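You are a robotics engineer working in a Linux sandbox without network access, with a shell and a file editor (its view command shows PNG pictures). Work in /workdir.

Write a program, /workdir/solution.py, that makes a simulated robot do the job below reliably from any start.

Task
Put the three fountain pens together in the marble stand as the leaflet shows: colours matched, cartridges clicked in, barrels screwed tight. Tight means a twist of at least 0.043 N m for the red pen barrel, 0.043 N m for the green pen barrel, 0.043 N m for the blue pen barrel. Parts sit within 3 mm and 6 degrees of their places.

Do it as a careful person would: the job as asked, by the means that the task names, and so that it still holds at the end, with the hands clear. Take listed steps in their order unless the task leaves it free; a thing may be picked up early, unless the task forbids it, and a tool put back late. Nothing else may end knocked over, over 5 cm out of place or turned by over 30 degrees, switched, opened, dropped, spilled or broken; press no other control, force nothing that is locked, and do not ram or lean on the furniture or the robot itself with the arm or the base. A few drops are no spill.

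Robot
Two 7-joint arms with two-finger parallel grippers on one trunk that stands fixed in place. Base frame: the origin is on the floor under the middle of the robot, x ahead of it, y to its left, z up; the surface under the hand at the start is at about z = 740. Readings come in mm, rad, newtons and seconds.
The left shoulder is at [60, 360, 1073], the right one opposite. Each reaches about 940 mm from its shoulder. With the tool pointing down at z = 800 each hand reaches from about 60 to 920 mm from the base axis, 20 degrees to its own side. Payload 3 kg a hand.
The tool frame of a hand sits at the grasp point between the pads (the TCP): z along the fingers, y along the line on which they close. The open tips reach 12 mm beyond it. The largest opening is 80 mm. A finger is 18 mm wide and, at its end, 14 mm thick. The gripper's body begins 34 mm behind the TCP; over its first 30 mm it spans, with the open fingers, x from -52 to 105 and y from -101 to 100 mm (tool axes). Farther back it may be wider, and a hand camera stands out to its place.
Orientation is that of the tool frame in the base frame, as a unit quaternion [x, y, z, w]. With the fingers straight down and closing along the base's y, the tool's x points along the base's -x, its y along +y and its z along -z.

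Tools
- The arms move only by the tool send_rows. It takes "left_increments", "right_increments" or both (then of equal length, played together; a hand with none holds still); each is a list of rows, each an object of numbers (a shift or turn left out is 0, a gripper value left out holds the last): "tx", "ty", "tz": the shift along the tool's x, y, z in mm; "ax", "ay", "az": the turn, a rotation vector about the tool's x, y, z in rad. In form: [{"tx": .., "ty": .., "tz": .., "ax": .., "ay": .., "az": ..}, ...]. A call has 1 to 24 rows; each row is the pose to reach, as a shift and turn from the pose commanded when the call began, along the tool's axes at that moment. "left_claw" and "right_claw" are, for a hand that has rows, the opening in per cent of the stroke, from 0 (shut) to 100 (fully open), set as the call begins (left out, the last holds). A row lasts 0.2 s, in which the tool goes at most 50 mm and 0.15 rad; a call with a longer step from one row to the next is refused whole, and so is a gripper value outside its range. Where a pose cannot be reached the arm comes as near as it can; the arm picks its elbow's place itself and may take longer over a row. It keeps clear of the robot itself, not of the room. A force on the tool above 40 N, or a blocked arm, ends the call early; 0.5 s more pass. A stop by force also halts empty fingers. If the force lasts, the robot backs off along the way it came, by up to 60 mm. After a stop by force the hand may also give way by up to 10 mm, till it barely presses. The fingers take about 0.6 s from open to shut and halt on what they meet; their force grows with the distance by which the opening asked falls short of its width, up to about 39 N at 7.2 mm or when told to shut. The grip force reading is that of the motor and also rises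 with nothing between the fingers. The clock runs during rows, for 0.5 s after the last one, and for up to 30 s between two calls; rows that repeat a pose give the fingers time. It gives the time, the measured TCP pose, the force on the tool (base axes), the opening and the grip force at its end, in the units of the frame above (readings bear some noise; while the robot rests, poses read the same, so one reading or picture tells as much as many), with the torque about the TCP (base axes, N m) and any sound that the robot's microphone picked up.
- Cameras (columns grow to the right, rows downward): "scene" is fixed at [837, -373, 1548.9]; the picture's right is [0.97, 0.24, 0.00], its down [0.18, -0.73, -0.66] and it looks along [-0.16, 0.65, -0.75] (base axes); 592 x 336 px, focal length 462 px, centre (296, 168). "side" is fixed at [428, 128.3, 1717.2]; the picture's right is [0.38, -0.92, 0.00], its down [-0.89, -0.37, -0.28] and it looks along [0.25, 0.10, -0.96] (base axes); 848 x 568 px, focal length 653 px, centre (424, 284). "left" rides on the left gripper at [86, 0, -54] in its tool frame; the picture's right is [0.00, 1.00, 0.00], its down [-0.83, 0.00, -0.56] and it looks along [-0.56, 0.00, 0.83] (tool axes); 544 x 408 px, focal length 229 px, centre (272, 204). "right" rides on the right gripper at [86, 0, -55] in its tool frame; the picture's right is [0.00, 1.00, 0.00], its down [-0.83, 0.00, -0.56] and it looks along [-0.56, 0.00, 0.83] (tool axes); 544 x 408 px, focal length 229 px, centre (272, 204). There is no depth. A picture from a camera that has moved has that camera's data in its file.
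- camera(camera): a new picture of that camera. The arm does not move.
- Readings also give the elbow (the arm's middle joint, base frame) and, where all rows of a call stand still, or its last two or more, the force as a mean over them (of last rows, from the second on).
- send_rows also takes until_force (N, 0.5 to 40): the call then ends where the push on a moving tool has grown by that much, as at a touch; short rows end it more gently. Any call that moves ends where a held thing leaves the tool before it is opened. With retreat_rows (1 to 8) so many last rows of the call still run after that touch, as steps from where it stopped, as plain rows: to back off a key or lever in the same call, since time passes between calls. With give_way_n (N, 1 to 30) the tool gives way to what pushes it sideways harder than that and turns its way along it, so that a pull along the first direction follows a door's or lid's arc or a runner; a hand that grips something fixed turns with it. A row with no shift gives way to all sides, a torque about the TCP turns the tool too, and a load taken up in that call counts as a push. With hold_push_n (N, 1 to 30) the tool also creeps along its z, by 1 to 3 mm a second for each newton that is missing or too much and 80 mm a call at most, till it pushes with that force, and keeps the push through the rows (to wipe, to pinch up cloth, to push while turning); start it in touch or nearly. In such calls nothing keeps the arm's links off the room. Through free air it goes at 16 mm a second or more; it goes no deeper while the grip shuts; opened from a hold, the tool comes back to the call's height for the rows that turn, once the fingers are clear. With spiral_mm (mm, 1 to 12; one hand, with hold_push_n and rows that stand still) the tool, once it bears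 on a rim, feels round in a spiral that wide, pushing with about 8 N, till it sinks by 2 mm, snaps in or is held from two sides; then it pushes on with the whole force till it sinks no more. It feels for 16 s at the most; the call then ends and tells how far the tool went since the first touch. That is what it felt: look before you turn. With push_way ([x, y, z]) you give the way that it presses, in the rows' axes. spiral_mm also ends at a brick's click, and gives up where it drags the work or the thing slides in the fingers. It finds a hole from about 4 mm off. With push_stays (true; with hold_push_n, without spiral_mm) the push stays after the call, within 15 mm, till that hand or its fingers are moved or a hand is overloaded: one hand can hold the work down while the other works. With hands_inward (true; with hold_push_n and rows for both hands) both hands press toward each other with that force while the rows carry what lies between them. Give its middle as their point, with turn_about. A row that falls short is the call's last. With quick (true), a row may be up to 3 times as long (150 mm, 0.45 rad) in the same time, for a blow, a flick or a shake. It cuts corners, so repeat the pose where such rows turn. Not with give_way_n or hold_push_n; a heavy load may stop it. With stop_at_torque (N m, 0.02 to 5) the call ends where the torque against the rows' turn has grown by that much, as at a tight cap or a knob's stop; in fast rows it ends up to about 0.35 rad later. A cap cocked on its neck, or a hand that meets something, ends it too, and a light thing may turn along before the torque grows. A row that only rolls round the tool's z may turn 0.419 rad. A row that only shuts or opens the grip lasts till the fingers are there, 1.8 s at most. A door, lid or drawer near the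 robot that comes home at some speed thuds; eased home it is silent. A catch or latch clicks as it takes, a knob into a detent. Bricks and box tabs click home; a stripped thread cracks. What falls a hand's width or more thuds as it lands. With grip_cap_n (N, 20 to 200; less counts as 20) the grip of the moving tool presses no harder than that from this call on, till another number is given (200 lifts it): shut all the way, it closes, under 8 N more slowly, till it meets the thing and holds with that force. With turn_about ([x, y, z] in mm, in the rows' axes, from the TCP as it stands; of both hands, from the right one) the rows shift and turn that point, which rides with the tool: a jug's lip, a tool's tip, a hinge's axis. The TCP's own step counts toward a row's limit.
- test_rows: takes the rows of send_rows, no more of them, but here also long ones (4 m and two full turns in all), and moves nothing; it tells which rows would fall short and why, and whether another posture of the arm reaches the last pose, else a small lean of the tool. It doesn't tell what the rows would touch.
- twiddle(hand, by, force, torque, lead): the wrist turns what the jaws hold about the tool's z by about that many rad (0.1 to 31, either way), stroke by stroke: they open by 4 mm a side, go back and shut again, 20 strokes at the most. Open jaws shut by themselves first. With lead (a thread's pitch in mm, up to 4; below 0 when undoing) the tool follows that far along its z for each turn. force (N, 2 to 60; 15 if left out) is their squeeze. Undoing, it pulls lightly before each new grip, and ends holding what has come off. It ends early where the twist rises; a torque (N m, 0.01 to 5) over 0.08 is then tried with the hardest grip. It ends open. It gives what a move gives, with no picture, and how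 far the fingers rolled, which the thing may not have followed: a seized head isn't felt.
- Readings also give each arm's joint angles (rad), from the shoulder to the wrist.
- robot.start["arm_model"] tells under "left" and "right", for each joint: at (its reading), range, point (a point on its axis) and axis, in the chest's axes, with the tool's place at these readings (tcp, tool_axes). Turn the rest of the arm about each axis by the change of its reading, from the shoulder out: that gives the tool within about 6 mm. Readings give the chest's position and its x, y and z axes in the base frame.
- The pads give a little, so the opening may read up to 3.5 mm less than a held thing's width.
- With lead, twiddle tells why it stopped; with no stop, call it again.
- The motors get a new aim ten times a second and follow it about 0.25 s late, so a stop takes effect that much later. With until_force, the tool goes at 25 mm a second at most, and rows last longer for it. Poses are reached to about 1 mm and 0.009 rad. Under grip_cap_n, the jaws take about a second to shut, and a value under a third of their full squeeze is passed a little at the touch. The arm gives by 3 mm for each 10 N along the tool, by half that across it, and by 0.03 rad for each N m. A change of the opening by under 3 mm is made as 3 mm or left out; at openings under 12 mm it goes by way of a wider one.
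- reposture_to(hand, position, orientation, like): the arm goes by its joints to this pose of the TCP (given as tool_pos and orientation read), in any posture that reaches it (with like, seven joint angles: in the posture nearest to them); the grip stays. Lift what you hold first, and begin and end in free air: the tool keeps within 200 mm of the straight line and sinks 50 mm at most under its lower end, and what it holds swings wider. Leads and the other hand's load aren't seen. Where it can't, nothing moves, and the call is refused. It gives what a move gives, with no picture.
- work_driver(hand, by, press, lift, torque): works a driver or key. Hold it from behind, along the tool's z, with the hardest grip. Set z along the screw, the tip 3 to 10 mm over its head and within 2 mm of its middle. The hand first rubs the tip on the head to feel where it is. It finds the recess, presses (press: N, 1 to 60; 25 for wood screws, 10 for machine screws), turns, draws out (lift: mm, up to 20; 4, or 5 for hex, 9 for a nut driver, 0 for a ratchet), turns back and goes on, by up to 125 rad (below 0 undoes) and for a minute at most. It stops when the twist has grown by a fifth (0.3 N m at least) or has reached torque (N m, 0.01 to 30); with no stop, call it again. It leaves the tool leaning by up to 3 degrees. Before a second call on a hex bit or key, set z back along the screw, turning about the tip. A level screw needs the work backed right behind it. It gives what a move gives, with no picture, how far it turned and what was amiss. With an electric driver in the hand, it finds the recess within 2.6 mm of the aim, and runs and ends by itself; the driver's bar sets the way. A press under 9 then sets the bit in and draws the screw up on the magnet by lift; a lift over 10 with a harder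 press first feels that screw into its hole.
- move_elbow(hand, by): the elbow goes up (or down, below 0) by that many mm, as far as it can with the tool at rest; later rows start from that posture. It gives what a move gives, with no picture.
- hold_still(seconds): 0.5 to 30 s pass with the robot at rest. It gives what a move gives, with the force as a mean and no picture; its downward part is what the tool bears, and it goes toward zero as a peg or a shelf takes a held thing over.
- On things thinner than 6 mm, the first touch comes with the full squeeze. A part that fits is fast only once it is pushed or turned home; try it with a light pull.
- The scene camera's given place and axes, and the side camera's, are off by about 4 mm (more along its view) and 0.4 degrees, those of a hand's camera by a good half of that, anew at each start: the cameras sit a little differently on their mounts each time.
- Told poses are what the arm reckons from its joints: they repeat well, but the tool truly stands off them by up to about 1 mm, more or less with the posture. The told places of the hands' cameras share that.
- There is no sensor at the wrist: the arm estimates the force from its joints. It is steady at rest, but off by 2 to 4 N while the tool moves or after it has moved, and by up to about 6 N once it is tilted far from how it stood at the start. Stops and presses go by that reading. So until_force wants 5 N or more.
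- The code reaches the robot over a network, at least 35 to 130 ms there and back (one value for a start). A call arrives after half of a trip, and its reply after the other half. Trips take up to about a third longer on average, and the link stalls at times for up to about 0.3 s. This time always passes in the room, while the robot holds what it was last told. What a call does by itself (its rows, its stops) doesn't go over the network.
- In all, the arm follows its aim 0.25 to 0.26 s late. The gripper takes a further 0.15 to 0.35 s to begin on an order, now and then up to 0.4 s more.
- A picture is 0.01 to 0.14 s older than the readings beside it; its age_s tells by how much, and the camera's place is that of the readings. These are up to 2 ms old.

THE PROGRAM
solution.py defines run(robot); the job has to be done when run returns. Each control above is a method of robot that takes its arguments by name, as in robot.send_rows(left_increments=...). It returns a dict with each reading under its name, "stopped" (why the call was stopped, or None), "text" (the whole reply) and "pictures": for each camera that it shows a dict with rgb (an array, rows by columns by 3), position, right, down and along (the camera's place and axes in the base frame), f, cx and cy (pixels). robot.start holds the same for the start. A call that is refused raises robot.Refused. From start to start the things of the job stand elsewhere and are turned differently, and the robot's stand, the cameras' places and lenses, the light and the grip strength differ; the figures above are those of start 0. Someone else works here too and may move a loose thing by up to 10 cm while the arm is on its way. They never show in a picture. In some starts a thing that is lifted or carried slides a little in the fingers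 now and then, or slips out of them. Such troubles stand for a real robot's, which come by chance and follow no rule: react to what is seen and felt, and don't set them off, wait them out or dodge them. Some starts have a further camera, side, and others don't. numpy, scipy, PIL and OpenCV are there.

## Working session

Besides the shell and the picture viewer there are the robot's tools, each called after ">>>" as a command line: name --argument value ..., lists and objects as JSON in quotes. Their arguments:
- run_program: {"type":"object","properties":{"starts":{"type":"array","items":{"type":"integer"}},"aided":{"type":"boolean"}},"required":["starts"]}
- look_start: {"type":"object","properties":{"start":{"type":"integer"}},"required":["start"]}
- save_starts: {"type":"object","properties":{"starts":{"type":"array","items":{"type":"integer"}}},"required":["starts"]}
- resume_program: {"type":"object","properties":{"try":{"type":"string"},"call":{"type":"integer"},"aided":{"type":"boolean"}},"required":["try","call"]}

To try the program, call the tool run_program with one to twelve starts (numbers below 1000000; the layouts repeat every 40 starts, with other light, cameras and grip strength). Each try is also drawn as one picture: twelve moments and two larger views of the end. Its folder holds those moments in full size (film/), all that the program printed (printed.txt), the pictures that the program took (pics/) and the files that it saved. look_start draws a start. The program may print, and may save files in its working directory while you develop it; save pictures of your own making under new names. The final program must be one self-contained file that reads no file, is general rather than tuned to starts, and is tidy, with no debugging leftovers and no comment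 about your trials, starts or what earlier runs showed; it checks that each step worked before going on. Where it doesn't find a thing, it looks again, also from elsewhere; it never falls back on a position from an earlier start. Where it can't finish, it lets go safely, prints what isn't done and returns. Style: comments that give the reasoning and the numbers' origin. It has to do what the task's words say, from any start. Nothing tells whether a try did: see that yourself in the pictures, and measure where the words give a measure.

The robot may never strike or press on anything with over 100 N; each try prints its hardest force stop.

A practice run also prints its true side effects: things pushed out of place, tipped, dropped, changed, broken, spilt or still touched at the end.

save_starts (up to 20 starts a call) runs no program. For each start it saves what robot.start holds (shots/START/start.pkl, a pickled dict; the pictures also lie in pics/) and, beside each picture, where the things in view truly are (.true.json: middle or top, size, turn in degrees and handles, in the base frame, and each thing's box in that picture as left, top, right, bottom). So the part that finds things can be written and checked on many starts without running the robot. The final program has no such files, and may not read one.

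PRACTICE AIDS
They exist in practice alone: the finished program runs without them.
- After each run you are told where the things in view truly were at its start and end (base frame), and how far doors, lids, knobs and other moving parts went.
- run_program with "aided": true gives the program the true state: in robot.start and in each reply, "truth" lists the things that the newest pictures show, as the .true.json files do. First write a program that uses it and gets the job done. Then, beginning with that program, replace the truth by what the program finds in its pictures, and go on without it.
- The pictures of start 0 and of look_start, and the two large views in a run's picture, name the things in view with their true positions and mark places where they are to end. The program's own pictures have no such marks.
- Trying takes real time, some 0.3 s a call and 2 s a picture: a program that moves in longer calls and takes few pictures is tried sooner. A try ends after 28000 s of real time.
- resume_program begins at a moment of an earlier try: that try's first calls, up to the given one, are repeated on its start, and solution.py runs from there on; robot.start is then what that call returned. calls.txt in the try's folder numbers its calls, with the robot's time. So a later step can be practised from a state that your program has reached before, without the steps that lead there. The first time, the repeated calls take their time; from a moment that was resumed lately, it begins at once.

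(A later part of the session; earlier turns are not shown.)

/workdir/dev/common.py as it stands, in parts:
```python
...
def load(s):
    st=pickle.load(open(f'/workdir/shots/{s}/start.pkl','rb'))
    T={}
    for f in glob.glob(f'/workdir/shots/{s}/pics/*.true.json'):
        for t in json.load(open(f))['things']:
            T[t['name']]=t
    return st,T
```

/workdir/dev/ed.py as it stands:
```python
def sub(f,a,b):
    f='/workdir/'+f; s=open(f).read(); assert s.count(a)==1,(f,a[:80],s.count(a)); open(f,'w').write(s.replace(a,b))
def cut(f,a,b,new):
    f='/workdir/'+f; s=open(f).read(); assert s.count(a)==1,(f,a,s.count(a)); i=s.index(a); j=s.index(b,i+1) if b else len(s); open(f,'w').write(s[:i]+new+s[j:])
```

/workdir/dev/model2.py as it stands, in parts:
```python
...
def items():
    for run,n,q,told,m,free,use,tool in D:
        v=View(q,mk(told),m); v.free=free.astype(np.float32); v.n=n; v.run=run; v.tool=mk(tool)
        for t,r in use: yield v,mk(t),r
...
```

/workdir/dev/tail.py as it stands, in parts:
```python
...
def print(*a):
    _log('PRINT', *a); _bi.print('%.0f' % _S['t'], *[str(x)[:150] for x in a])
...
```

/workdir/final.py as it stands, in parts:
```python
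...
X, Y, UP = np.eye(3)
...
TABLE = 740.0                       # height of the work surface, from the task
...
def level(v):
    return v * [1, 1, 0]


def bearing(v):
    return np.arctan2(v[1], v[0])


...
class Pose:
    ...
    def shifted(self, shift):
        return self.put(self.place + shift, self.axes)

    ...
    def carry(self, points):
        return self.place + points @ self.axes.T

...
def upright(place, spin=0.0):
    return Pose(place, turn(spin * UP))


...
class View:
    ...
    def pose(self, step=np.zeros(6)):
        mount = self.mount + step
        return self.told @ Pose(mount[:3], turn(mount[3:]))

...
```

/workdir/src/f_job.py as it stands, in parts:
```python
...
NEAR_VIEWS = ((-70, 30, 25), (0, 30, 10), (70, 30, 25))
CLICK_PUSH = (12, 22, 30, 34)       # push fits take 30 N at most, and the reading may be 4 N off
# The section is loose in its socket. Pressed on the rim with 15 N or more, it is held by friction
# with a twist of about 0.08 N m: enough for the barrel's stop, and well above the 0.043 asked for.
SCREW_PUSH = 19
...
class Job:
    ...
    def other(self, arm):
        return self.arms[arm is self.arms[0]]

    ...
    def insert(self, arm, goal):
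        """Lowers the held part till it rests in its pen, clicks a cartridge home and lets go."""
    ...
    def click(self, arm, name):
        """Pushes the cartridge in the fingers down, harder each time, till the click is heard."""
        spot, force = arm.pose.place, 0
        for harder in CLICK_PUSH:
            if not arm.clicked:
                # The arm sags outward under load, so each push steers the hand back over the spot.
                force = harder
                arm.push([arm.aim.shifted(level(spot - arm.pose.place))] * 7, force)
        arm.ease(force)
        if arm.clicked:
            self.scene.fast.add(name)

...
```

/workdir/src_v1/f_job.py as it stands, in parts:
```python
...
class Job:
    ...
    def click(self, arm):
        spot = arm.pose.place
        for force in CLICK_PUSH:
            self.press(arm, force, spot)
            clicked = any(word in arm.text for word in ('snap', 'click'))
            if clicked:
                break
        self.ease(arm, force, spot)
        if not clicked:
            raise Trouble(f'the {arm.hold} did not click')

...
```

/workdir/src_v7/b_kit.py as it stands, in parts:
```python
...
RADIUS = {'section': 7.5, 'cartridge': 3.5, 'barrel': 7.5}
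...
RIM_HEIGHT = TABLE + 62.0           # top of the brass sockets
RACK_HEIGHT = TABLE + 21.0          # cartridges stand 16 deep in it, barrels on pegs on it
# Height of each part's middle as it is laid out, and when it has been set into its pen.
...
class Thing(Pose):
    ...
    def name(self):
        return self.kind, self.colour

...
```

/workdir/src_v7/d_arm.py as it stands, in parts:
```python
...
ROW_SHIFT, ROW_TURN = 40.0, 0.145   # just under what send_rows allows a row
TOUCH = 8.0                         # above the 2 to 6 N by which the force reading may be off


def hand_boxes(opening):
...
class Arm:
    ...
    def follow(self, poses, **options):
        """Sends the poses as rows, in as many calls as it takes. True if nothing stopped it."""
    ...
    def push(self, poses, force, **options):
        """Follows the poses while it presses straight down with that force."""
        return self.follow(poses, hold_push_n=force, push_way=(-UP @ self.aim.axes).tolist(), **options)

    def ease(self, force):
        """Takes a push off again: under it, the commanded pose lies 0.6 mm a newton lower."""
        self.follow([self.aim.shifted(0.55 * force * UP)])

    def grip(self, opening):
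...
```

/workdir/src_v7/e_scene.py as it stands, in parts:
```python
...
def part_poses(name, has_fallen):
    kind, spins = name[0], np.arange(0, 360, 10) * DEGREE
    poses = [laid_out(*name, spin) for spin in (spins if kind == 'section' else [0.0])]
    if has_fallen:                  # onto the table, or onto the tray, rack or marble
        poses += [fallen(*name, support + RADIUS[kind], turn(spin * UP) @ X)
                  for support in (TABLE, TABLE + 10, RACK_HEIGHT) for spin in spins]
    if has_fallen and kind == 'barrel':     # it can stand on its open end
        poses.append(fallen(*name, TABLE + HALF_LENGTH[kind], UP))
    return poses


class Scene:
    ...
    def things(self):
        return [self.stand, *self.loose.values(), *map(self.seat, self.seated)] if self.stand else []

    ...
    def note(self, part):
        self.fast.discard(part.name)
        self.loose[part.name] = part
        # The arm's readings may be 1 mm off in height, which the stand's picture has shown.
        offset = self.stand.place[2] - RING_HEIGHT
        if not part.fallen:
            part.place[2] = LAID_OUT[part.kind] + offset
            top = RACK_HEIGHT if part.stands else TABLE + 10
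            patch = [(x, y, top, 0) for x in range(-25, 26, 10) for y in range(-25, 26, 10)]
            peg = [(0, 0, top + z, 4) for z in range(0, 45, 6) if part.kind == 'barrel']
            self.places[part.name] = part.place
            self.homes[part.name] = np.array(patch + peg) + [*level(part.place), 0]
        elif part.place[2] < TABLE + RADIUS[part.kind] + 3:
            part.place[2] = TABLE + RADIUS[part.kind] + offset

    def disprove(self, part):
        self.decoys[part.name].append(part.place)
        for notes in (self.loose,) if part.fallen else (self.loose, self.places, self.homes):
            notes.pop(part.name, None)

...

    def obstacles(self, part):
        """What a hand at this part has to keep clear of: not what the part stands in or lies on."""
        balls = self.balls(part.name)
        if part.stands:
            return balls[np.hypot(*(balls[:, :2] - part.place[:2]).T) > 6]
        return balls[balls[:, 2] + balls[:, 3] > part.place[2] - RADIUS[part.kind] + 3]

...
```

View /workdir/runs/038_start2035/film.png

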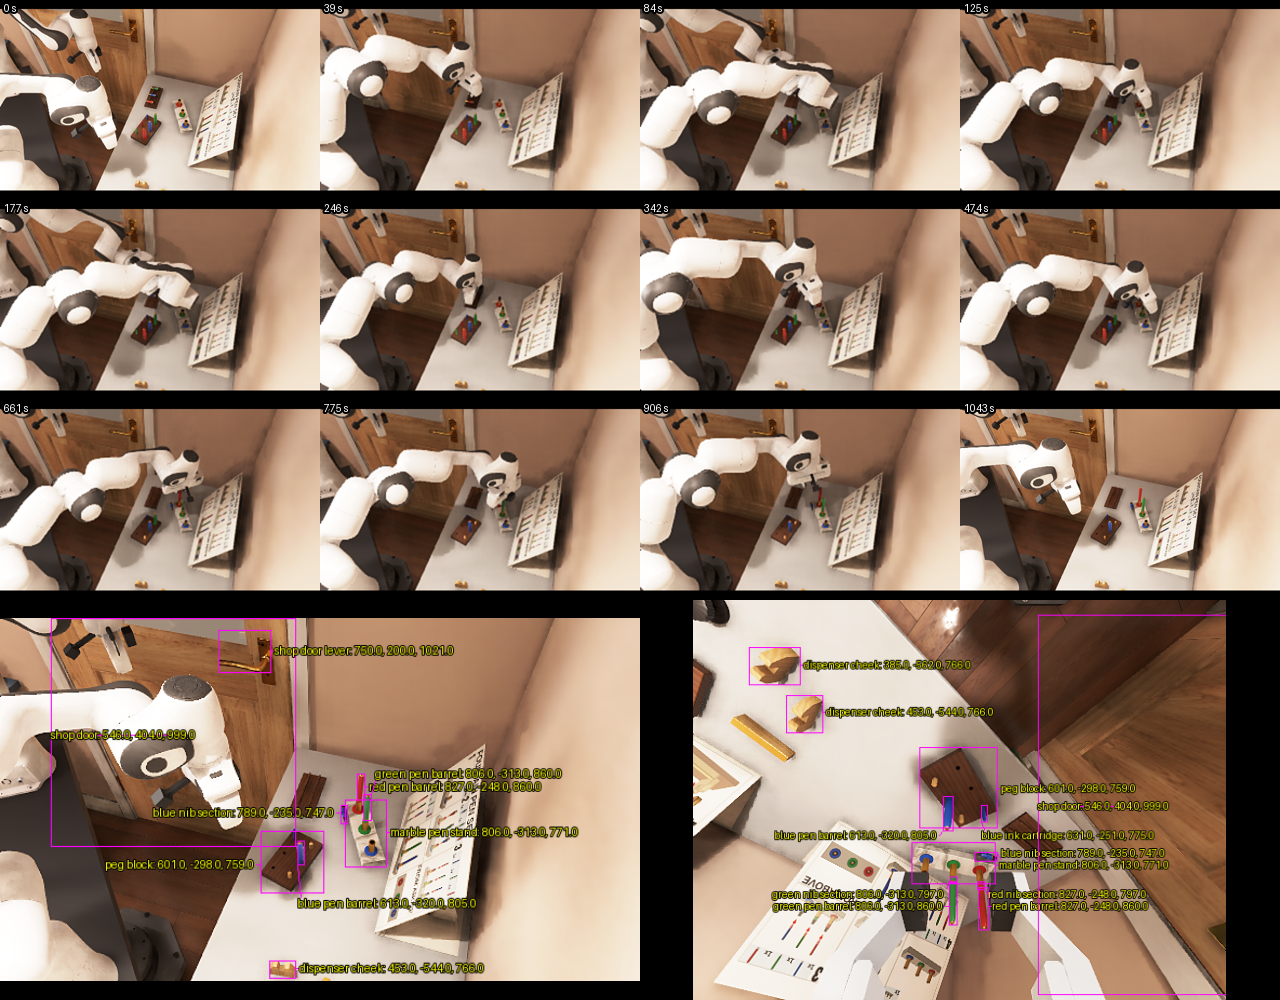

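```bash
cd /workdir && grep -h "heard: snap" runs/03[3-8]*/log.txt | grep -o "send \[[0-9]*, [0-9.]*" | sort | uniq -c; sed -n '/442.7 #274/,/448.6/p;/476.4 #299/,/483.1/p' runs/038_start2007/log.txt | cut -c1-170; cd dev; cat common.py; python3 - <<'EOF'
from common import load
import numpy as np
for l in (0,5,12,35):
    S,T=load(l)
    for k,v in T.items():
        if any(w in k for w in ('pen rest','peg block','stand','red','leaflet','instr')): print(l,k,{a:b for a,b in v.items() if a not in ('name','box')})
EOF
cat mc.py
```

```text
     74 send [7, 22
     81 send [7, 30
 442.7 #274       r send [14, 8.0] [ 885.1 -157.   876. ] z[ 59.  -0. -81.] x[-81.   0. -59.] F [-0.4  0.5  0.6] Mz -0.04 w 6.0 elb -257.0 q4 1.26 stopped in row 14 (righ
 442.7 #274 click right hand [cartridge, blue]
 444.6 #275       r send [7, 12] [ 885.  -156.7  875.6] z[ 59.  -0. -81.] x[-81.   0. -59.] F [-1.  -0.6 12.1] Mz 0.02 w 6.0 elb -257.1 q4 1.26
 446.6 #276       r send [7, 22] [ 885.9 -156.4  874.8] z[ 60.   0. -80.] x[-80.   1. -60.] F [ 0.  -0.5 22.1] Mz -0.06 w 6.0 elb -256.9 q4 1.26
 448.6 #277       r send [7, 30] [ 886.3 -156.7  874.4] z[ 61.   0. -79.] x[-79.   1. -61.] F [ 0.9  0.4 29.4] Mz -0.09 w 6.0 elb -256.9 q4 1.26
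 476.4 #299       r send [1, 0.0] [ 884.5 -156.7  874.3] z[ 59.   0. -81.] x[-81.   0. -59.] F [-0.9  0.7 -0.3] Mz -0.02 w 5.8 elb -264.0 q4 1.26
 476.4 #299 click right hand [cartridge, blue]
 478.5 #300       r send [7, 12] [ 885.1 -156.4  874. ] z[ 59.   0. -81.] x[-81.   0. -59.] F [-3.1  0.  12. ] Mz -0.02 w 5.8 elb -263.9 q4 1.25
 480.4 #301       r send [7, 22] [ 885.4 -156.5  873.7] z[ 60.   0. -80.] x[-80.   0. -60.] F [-5.1 -0.4 22.4] Mz -0.05 w 6.1 elb -264.1 q4 1.25
 482.4 #302       r send [7, 30] [ 885.  -156.6  872.8] z[ 60.   0. -80.] x[-80.   0. -60.] F [-3.6 -0.5 29.7] Mz -0.13 w 6.1 elb -262.9 q4 1.26 heard: snap
 483.1 #303       r send [1] [ 884.6 -157.   872.9] z[ 60.   0. -80.] x[-80.   0. -60.] F [2.2 1.2 9.5] Mz -0.06 w 6.1 elb -264.0 q4 1.26
import json,glob,pickle,numpy as np,cv2
def load(s):
    st=pickle.load(open(f'/workdir/shots/{s}/start.pkl','rb'))
    T={}
    for f in glob.glob(f'/workdir/shots/{s}/pics/*.true.json'):
        for t in json.load(open(f))['things']:
            T[t['name']]=t
    return st,T
0 marble pen stand {'centre': [797.0, 98.0, 771.0], 'size': [200.0, 60.0, 62.0], 'yaw': 96.0, 'tilt': 0, 'foot_top_z': [740.0, 802.0]}
0 red nib section {'centre': [732.0, 311.0, 761.0], 'size': [15.0, 15.0, 62.0], 'yaw': -104.0, 'tilt': 90, 'foot_top_z': [754.0, 769.0]}
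0 red ink cartridge {'centre': [666.0, 93.0, 775.0], 'size': [7.0, 7.0, 60.0], 'yaw': -178.0, 'tilt': 0, 'foot_top_z': [745.0, 805.0]}
0 red pen barrel {'centre': [718.0, 44.0, 805.0], 'size': [15.0, 15.0, 88.0], 'yaw': -178.0, 'tilt': 0, 'foot_top_z': [761.0, 849.0]}
5 marble pen stand {'centre': [749.0, 191.0, 771.0], 'size': [200.0, 60.0, 62.0], 'yaw': 89.0, 'tilt': 0, 'foot_top_z': [740.0, 802.0]}
5 red nib section {'centre': [637.0, 227.0, 761.0], 'size': [15.0, 15.0, 62.0], 'yaw': -95.0, 'tilt': 90, 'foot_top_z': [754.0, 769.0]}
5 red ink cartridge {'centre': [601.0, 60.0, 775.0], 'size': [7.0, 7.0, 60.0], 'yaw': 154.0, 'tilt': 0, 'foot_top_z': [745.0, 805.0]}
5 red pen barrel {'centre': [624.0, -7.0, 805.0], 'size': [15.0, 15.0, 88.0], 'yaw': 154.0, 'tilt': 0, 'foot_top_z': [761.0, 849.0]}
5 peg block {'centre': [623.0, 49.0, 759.0], 'size': [150.0, 90.0, 39.0], 'yaw': -116.0, 'tilt': 0, 'foot_top_z': [740.0, 779.0]}
5 pen rest {'centre': [651.0, 276.0, 749.0], 'size': [150.0, 70.0, 18.0], 'yaw': -95.0, 'tilt': 0, 'foot_top_z': [740.0, 758.0]}
12 marble pen stand {'centre': [803.0, 175.0, 771.0], 'size': [200.0, 60.0, 62.0], 'yaw': 108.0, 'tilt': 0, 'foot_top_z': [740.0, 802.0]}
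12 red nib section {'centre': [741.0, 348.0, 761.0], 'size': [15.0, 15.0, 62.0], 'yaw': -61.0, 'tilt': 90, 'foot_top_z': [754.0, 769.0]}
12 red ink cartridge {'centre': [635.0, 91.0, 775.0], 'size': [7.0, 7.0, 60.0], 'yaw': 171.0, 'tilt': 0, 'foot_top_z': [745.0, 805.0]}
12 red pen barrel {'centre': [677.0, 34.0, 805.0], 'size': [15.0, 15.0, 88.0], 'yaw': 171.0, 'tilt': 0, 'foot_top_z': [761.0, 849.0]}
12 pen rest {'centre': [725.0, 396.0, 749.0], 'size': [150.0, 70.0, 18.0], 'yaw': -61.0, 'tilt': 0, 'foot_top_z': [740.0, 758.0]}
12 peg block {'centre': [660.0, 87.0, 759.0], 'size': [150.0, 90.0, 39.0], 'yaw': -99.0, 'tilt': 0, 'foot_top_z': [740.0, 779.0]}
35 marble pen stand {'centre': [806.0, -313.0, 771.0], 'size': [200.0, 60.0, 62.0], 'yaw': -107.0, 'tilt': 0, 'foot_top_z': [740.0, 802.0]}
35 red nib section {'centre': [696.0, -153.0, 761.0], 'size': [15.0, 15.0, 62.0], 'yaw': -134.0, 'tilt': 90, 'foot_top_z': [754.0, 769.0]}
35 red ink cartridge {'centre': [588.0, -277.0, 775.0], 'size': [7.0, 7.0, 60.0], 'yaw': 120.0, 'tilt': 0, 'foot_top_z': [745.0, 805.0]}
35 red pen barrel {'centre': [570.0, -345.0, 805.0], 'size': [15.0, 15.0, 88.0], 'yaw': 120.0, 'tilt': 0, 'foot_top_z': [761.0, 849.0]}
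35 pen rest {'centre': [737.0, -123.0, 749.0], 'size': [150.0, 70.0, 18.0], 'yaw': -134.0, 'tilt': 0, 'foot_top_z': [740.0, 758.0]}
import sys,time
from common import load
exec(open('/workdir/final.py').read())
from vt import true_things
np.set_printoptions(suppress=True,precision=0,linewidth=250)
rng=np.random.default_rng(int(sys.argv[1]))
for s in map(int,sys.argv[2:]):
    st,T=load(s)
    class R: start=st; Refused=ValueError
    try: TT=[Thing(t.kind,t.colour,t.place,t.axes,t.sunk) for t in true_things(T)]
    except KeyError: continue
    TT[0].place[2]=RING_HEIGHT
    j=Job(R)
    for kind in KINDS+('section',):
        sc=Scene(); sc.stand=TT[0]; c=COLOURS[rng.integers(3)]
        for t in TT[1:]: sc.note(t)
        j.mark_room(*sc.spots())
        for t in TT[1:]:
            if KINDS.index(t.kind)<KINDS.index(kind) or t.kind==kind and t.colour!=c and rng.random()<.5: sc.loose.pop(t.name); sc.seated.add(t.name)
        a,b=sc.places[kind,c],sc.seat((kind,c)).place
        solid=np.vstack([sc.stand.balls(),*sc.homes.values()])
        for _ in range(500):
            p=level(a+(b-a)*rng.random()+rng.normal(0,45,3)); ax=turn(rng.random()*7*UP)@X
            part=fallen(kind,c,TABLE+RADIUS[kind],ax); part=part.shifted(p)
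            B=part.balls(); d=np.linalg.norm(B[:,None,:2]-solid[:,:2],axis=2).min(1)
            if d.min()>RADIUS[kind]+3: where='table'; break
            if d[6]<7:
                near=solid[np.hypot(*(solid[:,:2]-p[:2]).T)<8]; part=part.shifted((near[:,2].min()-TABLE)*UP); where='on%d'%near[:,2].min()
                o=sc.obstacles(part)
                if (np.linalg.norm(part.balls()[:,None,:3]-o[:,:3],axis=2)-o[:,3]).min()>RADIUS[kind]: break
        sc.note(part); t0=time.time()
        try:
            arm,way=plan_fetch(sc,j.arms,part,[]); g=part@way; r='OK %s skew %.0f lean %.0f along %.0f'%(arm.hand,np.degrees(np.arcsin(abs(way.axes[2,1]))),np.degrees(np.arccos(-g.axis[2])),way.place[2])
        except Trouble as e: r='FAIL'
        o=sc.obstacles(part); print(s,kind,where,'gap %.0f'%np.hypot(*(o[:,:2]-p[:2]).T).min(),r,'%.0fs'%(time.time()-t0),flush=True)
```

```bash
cd /workdir && grep -n "places\b\|homes\|\.ease(" src/e_scene.py src/f_job.py src/d_arm.py dev/*.py | grep -v "places, \|(places\|places\[" | cut -c1-170; cat dev/sim.py | head -80
```

```text
src/e_scene.py:94:        self.places = {}            # name: where it was laid out
src/e_scene.py:95:        self.homes = {}             # name: balls for the piece of tray or rack at that place
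src/e_scene.py:99:        self.decoys = collections.defaultdict(list)     # name: places where it turned out not to be
src/e_scene.py:121:            self.homes[part.name] = np.array(patch + peg) + [*level(part.place), 0]
src/e_scene.py:132:        return np.vstack([thing.balls() for thing in self.things() if thing.name != name] + [*self.homes.values()])
src/e_scene.py:142:        return np.vstack([self.stand.balls()[:, :3], *self.places.values(), *(t.place for t in self.things())])
src/e_scene.py:316:    others = np.vstack([*scene.homes.values(), *(part.balls() for part in scene.loose.values())])
src/e_scene.py:381:    for arm, places in ((giver, poses), (taker, takes)):
src/f_job.py:36:    def mark_room(self, *places):
src/f_job.py:48:        homes = [upright([450 - 50 * i, (300 - 70 * i) * arm.side, TABLE + 340]) @ grasp(0, 0) for i in range(3)]
src/f_job.py:49:        if all(norm(arm.pose.place - home.place) > 10 for home in homes):
src/f_job.py:50:            arm.travel(homes[np.argmin(arm.postures(homes)[1] + [0, 1, 2])], self.scene.floor())
src/f_job.py:147:        kin = [place for (kind, _), place in scene.places.items() if (kind == 'section') == (name[0] == 'section')]
src/f_job.py:375:        arm.ease(force)
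src/f_job.py:424:            arm.ease(SCREW_PUSH)
src/f_job.py:469:        unseen = [other for other in PARTS if other not in scene.places and not self.steps[other]]
src/d_arm.py:63:        self.room = None            # a Hull of the places that are known to be free
src/d_arm.py:149:            miss = np.hstack([places - place, 200 * turn_of(axes @ now.transpose(0, 2, 1))])
dev/hs2.py:8:        t=part.moved(np.array([0,0,0,0,tilt,0])); places=t.place+np.arange(-15,16,3)[:,None]*t.axis
dev/hs2.py:9:        sc=likeness(t,places,[view])-0.004*np.abs(np.arange(-15,16,3))-0.2*abs(tilt)
dev/mc.py:21:        solid=np.vstack([sc.stand.balls(),*sc.homes.values()])
dev/sim.py:1:"""Kinematic dry run of the real program on a layout, with the true places; reports the nearest approach to wall and things."""
dev/x1.py:9:    sc.places = {1: np.array([600, 130, 761.]), 2: np.array([670, 450, 761.])}
"""Kinematic dry run of the real program on a layout, with the true places; reports the nearest approach to wall and things."""
import sys,time
from common import load
exec(open('/workdir/final.py').read())
from vt import true_things
np.set_printoptions(suppress=True,precision=0,linewidth=250)
WALL={10:598,23:648,27:548,28:548}
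def run_layout(s,verbose=False):
    st,T=load(s)
    class R: start=st; Refused=ValueError
    try: TT=[Thing(t.kind,t.colour,t.place,t.axes,t.sunk) for t in true_things(T)]
    except KeyError: return print(s,'incomplete truth')
    TT[0].place[2]=RING_HEIGHT
    rot=s in (7,9,23,35); n=unit(np.array([1,1,0.])) if rot else Y
    wall=WALL[s] if s in WALL else n@level(np.array(T['shop door lever']['centre']))-24
    lever=np.array([[x,wall-54,1021] for x in range(358,430,20)])@(turn(-np.pi/4*UP) if rot else np.eye(3)).T
    WA=WALL;j=Job(R); sc=j.scene; worst={}; phase=['start']; out=[]; calls=[0]
    def check(arm,joints):
        place,axes,points,_=arm.forward(joints)
        for p,a,pt in zip(place,axes,points):
            P=Pose(p,a); H=P.carry(corners(hand_boxes(26.))).reshape(-1,3)
            links=np.linspace(pt[3],pt[5],6)
            v={'wall':min(wall-(H@n).max(),wall-(links@n).max()-70),
               'lever':min(clearance(P,26.,np.c_[lever,np.full(4,8)]),np.linalg.norm(links[:,None]-lever,axis=2).min()-78),
               'table':min(H[32:,2].min(),links[:,2].min()-70)-TABLE}
            if sc.stand and phase[0].startswith('~'):
                B=np.vstack([t.balls() for t in sc.things()]); v['kit']=min(clearance(P,26.,B),(np.linalg.norm(links[:,None]-B[:,:3],axis=2)-B[:,3]).min()-70)
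            o=j.other(arm)
            if o.hold and phase[0].startswith('~'): v['load']=clearance(P,26.,(o.pose@o.hold).balls())
            for k,x in v.items():
                if x<worst.get(k,(1e9,))[0]: worst[k]=(x,arm.hand[0]+' '+phase[0])
    def setp(arm,pose,joints): arm.pose=arm.aim=pose; arm.joints=joints; arm.stopped=None; calls[0]+=1
    def follow(arm,poses,**o):
        js=arm.joints[None]; c=[0]
        for i in range(0,len(poses),9):
            a,b=arm.postures(poses[i:i+9],np.tile(js[-1],(len(poses[i:i+9]),1))); js=np.vstack([js,a]); c=np.r_[c,b]
        pass; check(arm,js[::2]); check(arm,js[-1:])
        if np.isinf(c).any(): out.append('!short(%s)'%phase[0]) if '!short(%s)'%phase[0] not in out else 0
        setp(arm,poses[-1],js[-1])
        if arm.hand+'_claw' in o: arm.opening=max(o[arm.hand+'_claw']*.8,6)
        arm.clicked|='hold_push_n' in o
        return True
    def reposture(arm,goal,joints):
        old=phase[0]
        if not old.startswith('screw'): phase[0]='~'+old
        check(arm,np.linspace(arm.joints,joints,7)); phase[0]=old; setp(arm,goal,joints)
    Arm.follow=follow; Arm.reposture=reposture; Arm.look=lambda a:None
    G=globals(); G['confirm']=lambda t,v:t; G['fit']=lambda t,*a,**k:t; G['agreement']=lambda *a:1
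    G['find_held']=lambda p,v,m:(p,False); hs=itertools.count(0,-3); j.barrel_height=lambda *a:next(hs)
    G['find']=lambda poses,*a:[TT[0]]
    def adopt(self,names,views,middle,span=0):
        for t in TT[1:]:
            if t.name in names: self.note(t)
        return names
    Scene.adopt=adopt
    def gs(): j.mark_room(TT[0].place); return TT[0].place
    j.guess_stand=gs
    def pd(*a):
        r=PD(*a); out.append('DRAG%s'%r[2]); drag.append(r[2]); return r
    drag=[]; G['plan_drag']=pd; sv=j.survey
    def survey():
        while drag: TT[0].place=TT[0].place+drag.pop()
        sv()
    j.survey=survey
    def desc(p,a): return '%s%d/%d'%(a.hand[0],np.degrees(np.arccos(min(1,-p.axis[2])))+.5,np.degrees((bearing(-p.axes[:,0])-bearing(a.outward(p.place))+np.pi)%(2*np.pi)-np.pi))
    def wrap(name,fn=None):
        f=getattr(j,name)
        def g(*a):
            phase[0]=name+':'+cur[0]
            if fn: fn(*a)
            return f(*a)
        setattr(j,name,g)
    cur=['']
    def m(name):
        if cur[0]!=name[0][0]+name[1][0]: cur[0]=name[0][0]+name[1][0]; out.append('|'+cur[0])
    wrap('advance',m); wrap('examine'); wrap('pick'); wrap('pull_stand'); wrap('hand_over'); wrap('screw'); wrap('survey')
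    f0=j.insert
    def ins(arm,goal):
        phase[0]='insert:'+cur[0]; feel=Arm.feel
        def fl(a,*legs):
```

```bash
cd /workdir && python3 - <<'EOF'
import sys; sys.path.insert(0,'dev')
from ed import *
# easing and clicking
sub('src/d_arm.py','''    def ease(self, force):
        """Takes a push off again: under it, the commanded pose lies 0.6 mm a newton lower."""
        self.follow([self.aim.shifted(0.55 * force * UP)])
''','''    def ease(self):
        """Takes nearly all of a push off again."""
        self.follow([self.aim.shifted(0.9 * GIVE * max(self.force[2], 0) * UP)])
''')
sub('src/d_arm.py',"""TOUCH = 8.0                         # above the 2 to 6 N by which the force reading may be off
""","""TOUCH = 8.0                         # above the 2 to 6 N by which the force reading may be off
GIVE = 0.6                          # under a push, the commanded pose lies so much lower a newton
""")
sub('src/f_job.py',"""CLICK_PUSH = (12, 22, 30, 34)       # push fits take 30 N at most, and the reading may be 4 N off
""","""CLICK_PUSH = (12, 22, 30)           # push fits take 30 N at most
""")
cut('src/f_job.py',"        spot, force = arm.pose.place, 0\n","        if arm.clicked:\n            self.scene.fast.add","""        spot = arm.pose.place
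        for force in CLICK_PUSH:
            if not arm.clicked:
                # The arm sags outward under load, so each push steers the hand back over the spot.
                arm.push([arm.aim.shifted(level(spot - arm.pose.place))] * 7, force)
        if not arm.clicked and not arm.stopped:     # the reading may be 6 N too high
            arm.follow([arm.aim.shifted(-6 * GIVE * UP)] * 4)
        arm.ease()
""")
sub('src/f_job.py',"arm.ease(SCREW_PUSH)","arm.ease()")

# tray and rack
sub('src/e_scene.py',"""        self.places = {}            # name: where it was laid out
        self.homes = {}             # name: balls for the piece of tray or rack at that place
""","""        self.homes = {}             # name: the part as it was laid out
""")
cut('src/e_scene.py',"            top = RACK_HEIGHT if part.stands else TABLE + 10\n","        elif part.place[2] < TABLE + RADIUS","""            self.homes[part.name] = part
""")
cut('src/e_scene.py',"        for notes in (self.loose,) if part.fallen","    def obstacles(self, part):",'''        self.loose.pop(part.name, None)
        if not part.fallen:
            self.homes.pop(part.name, None)

    def holders(self):
        """Balls for the tray (150 by 70) and the rack (150 by 90), in pieces: one under each home."""
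        pieces = [np.zeros((0, 4))]
        for part in self.homes.values():
            row = max((other.place - part.place for other in self.homes.values() if other.kind == part.kind), key=norm)
            way, reach, top = ((row[[1, 0]] * [1, -1], range(-20, 21, 10), RACK_HEIGHT) if part.stands
                               else (part.axis, range(-26, 45, 10), TRAY_HEIGHT))
            local = [(x, y, top, 0) for x in reach for y in range(-25, 26, 10)]
            local = np.array(local + [(0, 0, top + z, 4) for z in (5, 10, 15) if part.kind == 'barrel'])    # its peg
            pieces.append(np.column_stack([upright(level(part.place), bearing(way)).carry(local[:, :3]), local[:, 3]]))
        return np.vstack(pieces)

    def balls(self, name):
        """Everything but the part of that name."""
        return np.vstack([thing.balls() for thing in self.things() if thing.name != name] + [self.holders()])

''')
sub('src/e_scene.py',"np.vstack([self.stand.balls()[:, :3], *self.places.values(), *(t.place for t in self.things())])","np.vstack([self.stand.balls()[:, :3], *(thing.place for thing in [*self.homes.values(), *self.things()])])")
sub('src/e_scene.py',"np.vstack([*scene.homes.values(), *(part","np.vstack([scene.holders(), *(part")
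sub('src/e_scene.py',"for support in (TABLE, TABLE + 10, RACK_HEIGHT)","for support in (TABLE, TRAY_HEIGHT, RACK_HEIGHT)")
sub('src/b_kit.py',"RACK_HEIGHT = TABLE + 21.0 ","TRAY_HEIGHT = TABLE + 10.0          # sections lie across two ribs on it\nRACK_HEIGHT = TABLE + 21.0 ")
sub('src/f_job.py',"kin = [place for (kind, _), place in scene.places.items() if (kind == 'section') == (name[0] == 'section')]","kin = [part.place for part in scene.homes.values() if part.stands == (name[0] != 'section')]")
sub('src/f_job.py',"if other not in scene.places and","if other not in scene.homes and")
EOF
sed -n '/def note/,/def floor/p' src/e_scene.py; sed -n '/def click/,/def let_go/p' src/f_job.py; cat dev/ed.py
```

```text
    def note(self, part):
        self.fast.discard(part.name)
        self.loose[part.name] = part
        # The arm's readings may be 1 mm off in height, which the stand's picture has shown.
        offset = self.stand.place[2] - RING_HEIGHT
        if not part.fallen:
            part.place[2] = LAID_OUT[part.kind] + offset
            self.homes[part.name] = part
        elif part.place[2] < TABLE + RADIUS[part.kind] + 3:
            part.place[2] = TABLE + RADIUS[part.kind] + offset

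    def disprove(self, part):
        self.decoys[part.name].append(part.place)
        self.loose.pop(part.name, None)
        if not part.fallen:
            self.homes.pop(part.name, None)

    def holders(self):
        """Balls for the tray (150 by 70) and the rack (150 by 90), in pieces: one under each home."""
        pieces = [np.zeros((0, 4))]
        for part in self.homes.values():
            row = max((other.place - part.place for other in self.homes.values() if other.kind == part.kind), key=norm)
            way, reach, top = ((row[[1, 0]] * [1, -1], range(-20, 21, 10), RACK_HEIGHT) if part.stands
                               else (part.axis, range(-26, 45, 10), TRAY_HEIGHT))
            local = [(x, y, top, 0) for x in reach for y in range(-25, 26, 10)]
            local = np.array(local + [(0, 0, top + z, 4) for z in (5, 10, 15) if part.kind == 'barrel'])    # its peg
            pieces.append(np.column_stack([upright(level(part.place), bearing(way)).carry(local[:, :3]), local[:, 3]]))
        return np.vstack(pieces)

    def balls(self, name):
        """Everything but the part of that name."""
        return np.vstack([thing.balls() for thing in self.things() if thing.name != name] + [self.holders()])

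    def obstacles(self, part):
        """What a hand at this part has to keep clear of: not what the part stands in or lies on."""
        balls = self.balls(part.name)
        if part.stands:
            return balls[np.hypot(*(balls[:, :2] - part.place[:2]).T) > 6]
        return balls[balls[:, 2] + balls[:, 3] > part.place[2] - RADIUS[part.kind] + 3]

    def spots(self):
        return np.vstack([self.stand.balls()[:, :3], *(thing.place for thing in [*self.homes.values(), *self.things()])])

    def floor(self):
    def click(self, arm, name):
        """Pushes the cartridge in the fingers down, harder each time, till the click is heard."""
        spot = arm.pose.place
        for force in CLICK_PUSH:
            if not arm.clicked:
                # The arm sags outward under load, so each push steers the hand back over the spot.
                arm.push([arm.aim.shifted(level(spot - arm.pose.place))] * 7, force)
        if not arm.clicked and not arm.stopped:     # the reading may be 6 N too high
            arm.follow([arm.aim.shifted(-6 * GIVE * UP)] * 4)
        arm.ease()
        if arm.clicked:
            self.scene.fast.add(name)

    def let_go(self, arm, name):
def sub(f,a,b):
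    f='/workdir/'+f; s=open(f).read(); assert s.count(a)==1,(f,a[:80],s.count(a)); open(f,'w').write(s.replace(a,b))
def cut(f,a,b,new):
    f='/workdir/'+f; s=open(f).read(); assert s.count(a)==1,(f,a,s.count(a)); i=s.index(a); j=s.index(b,i+1) if b else len(s); open(f,'w').write(s[:i]+new+s[j:])
```

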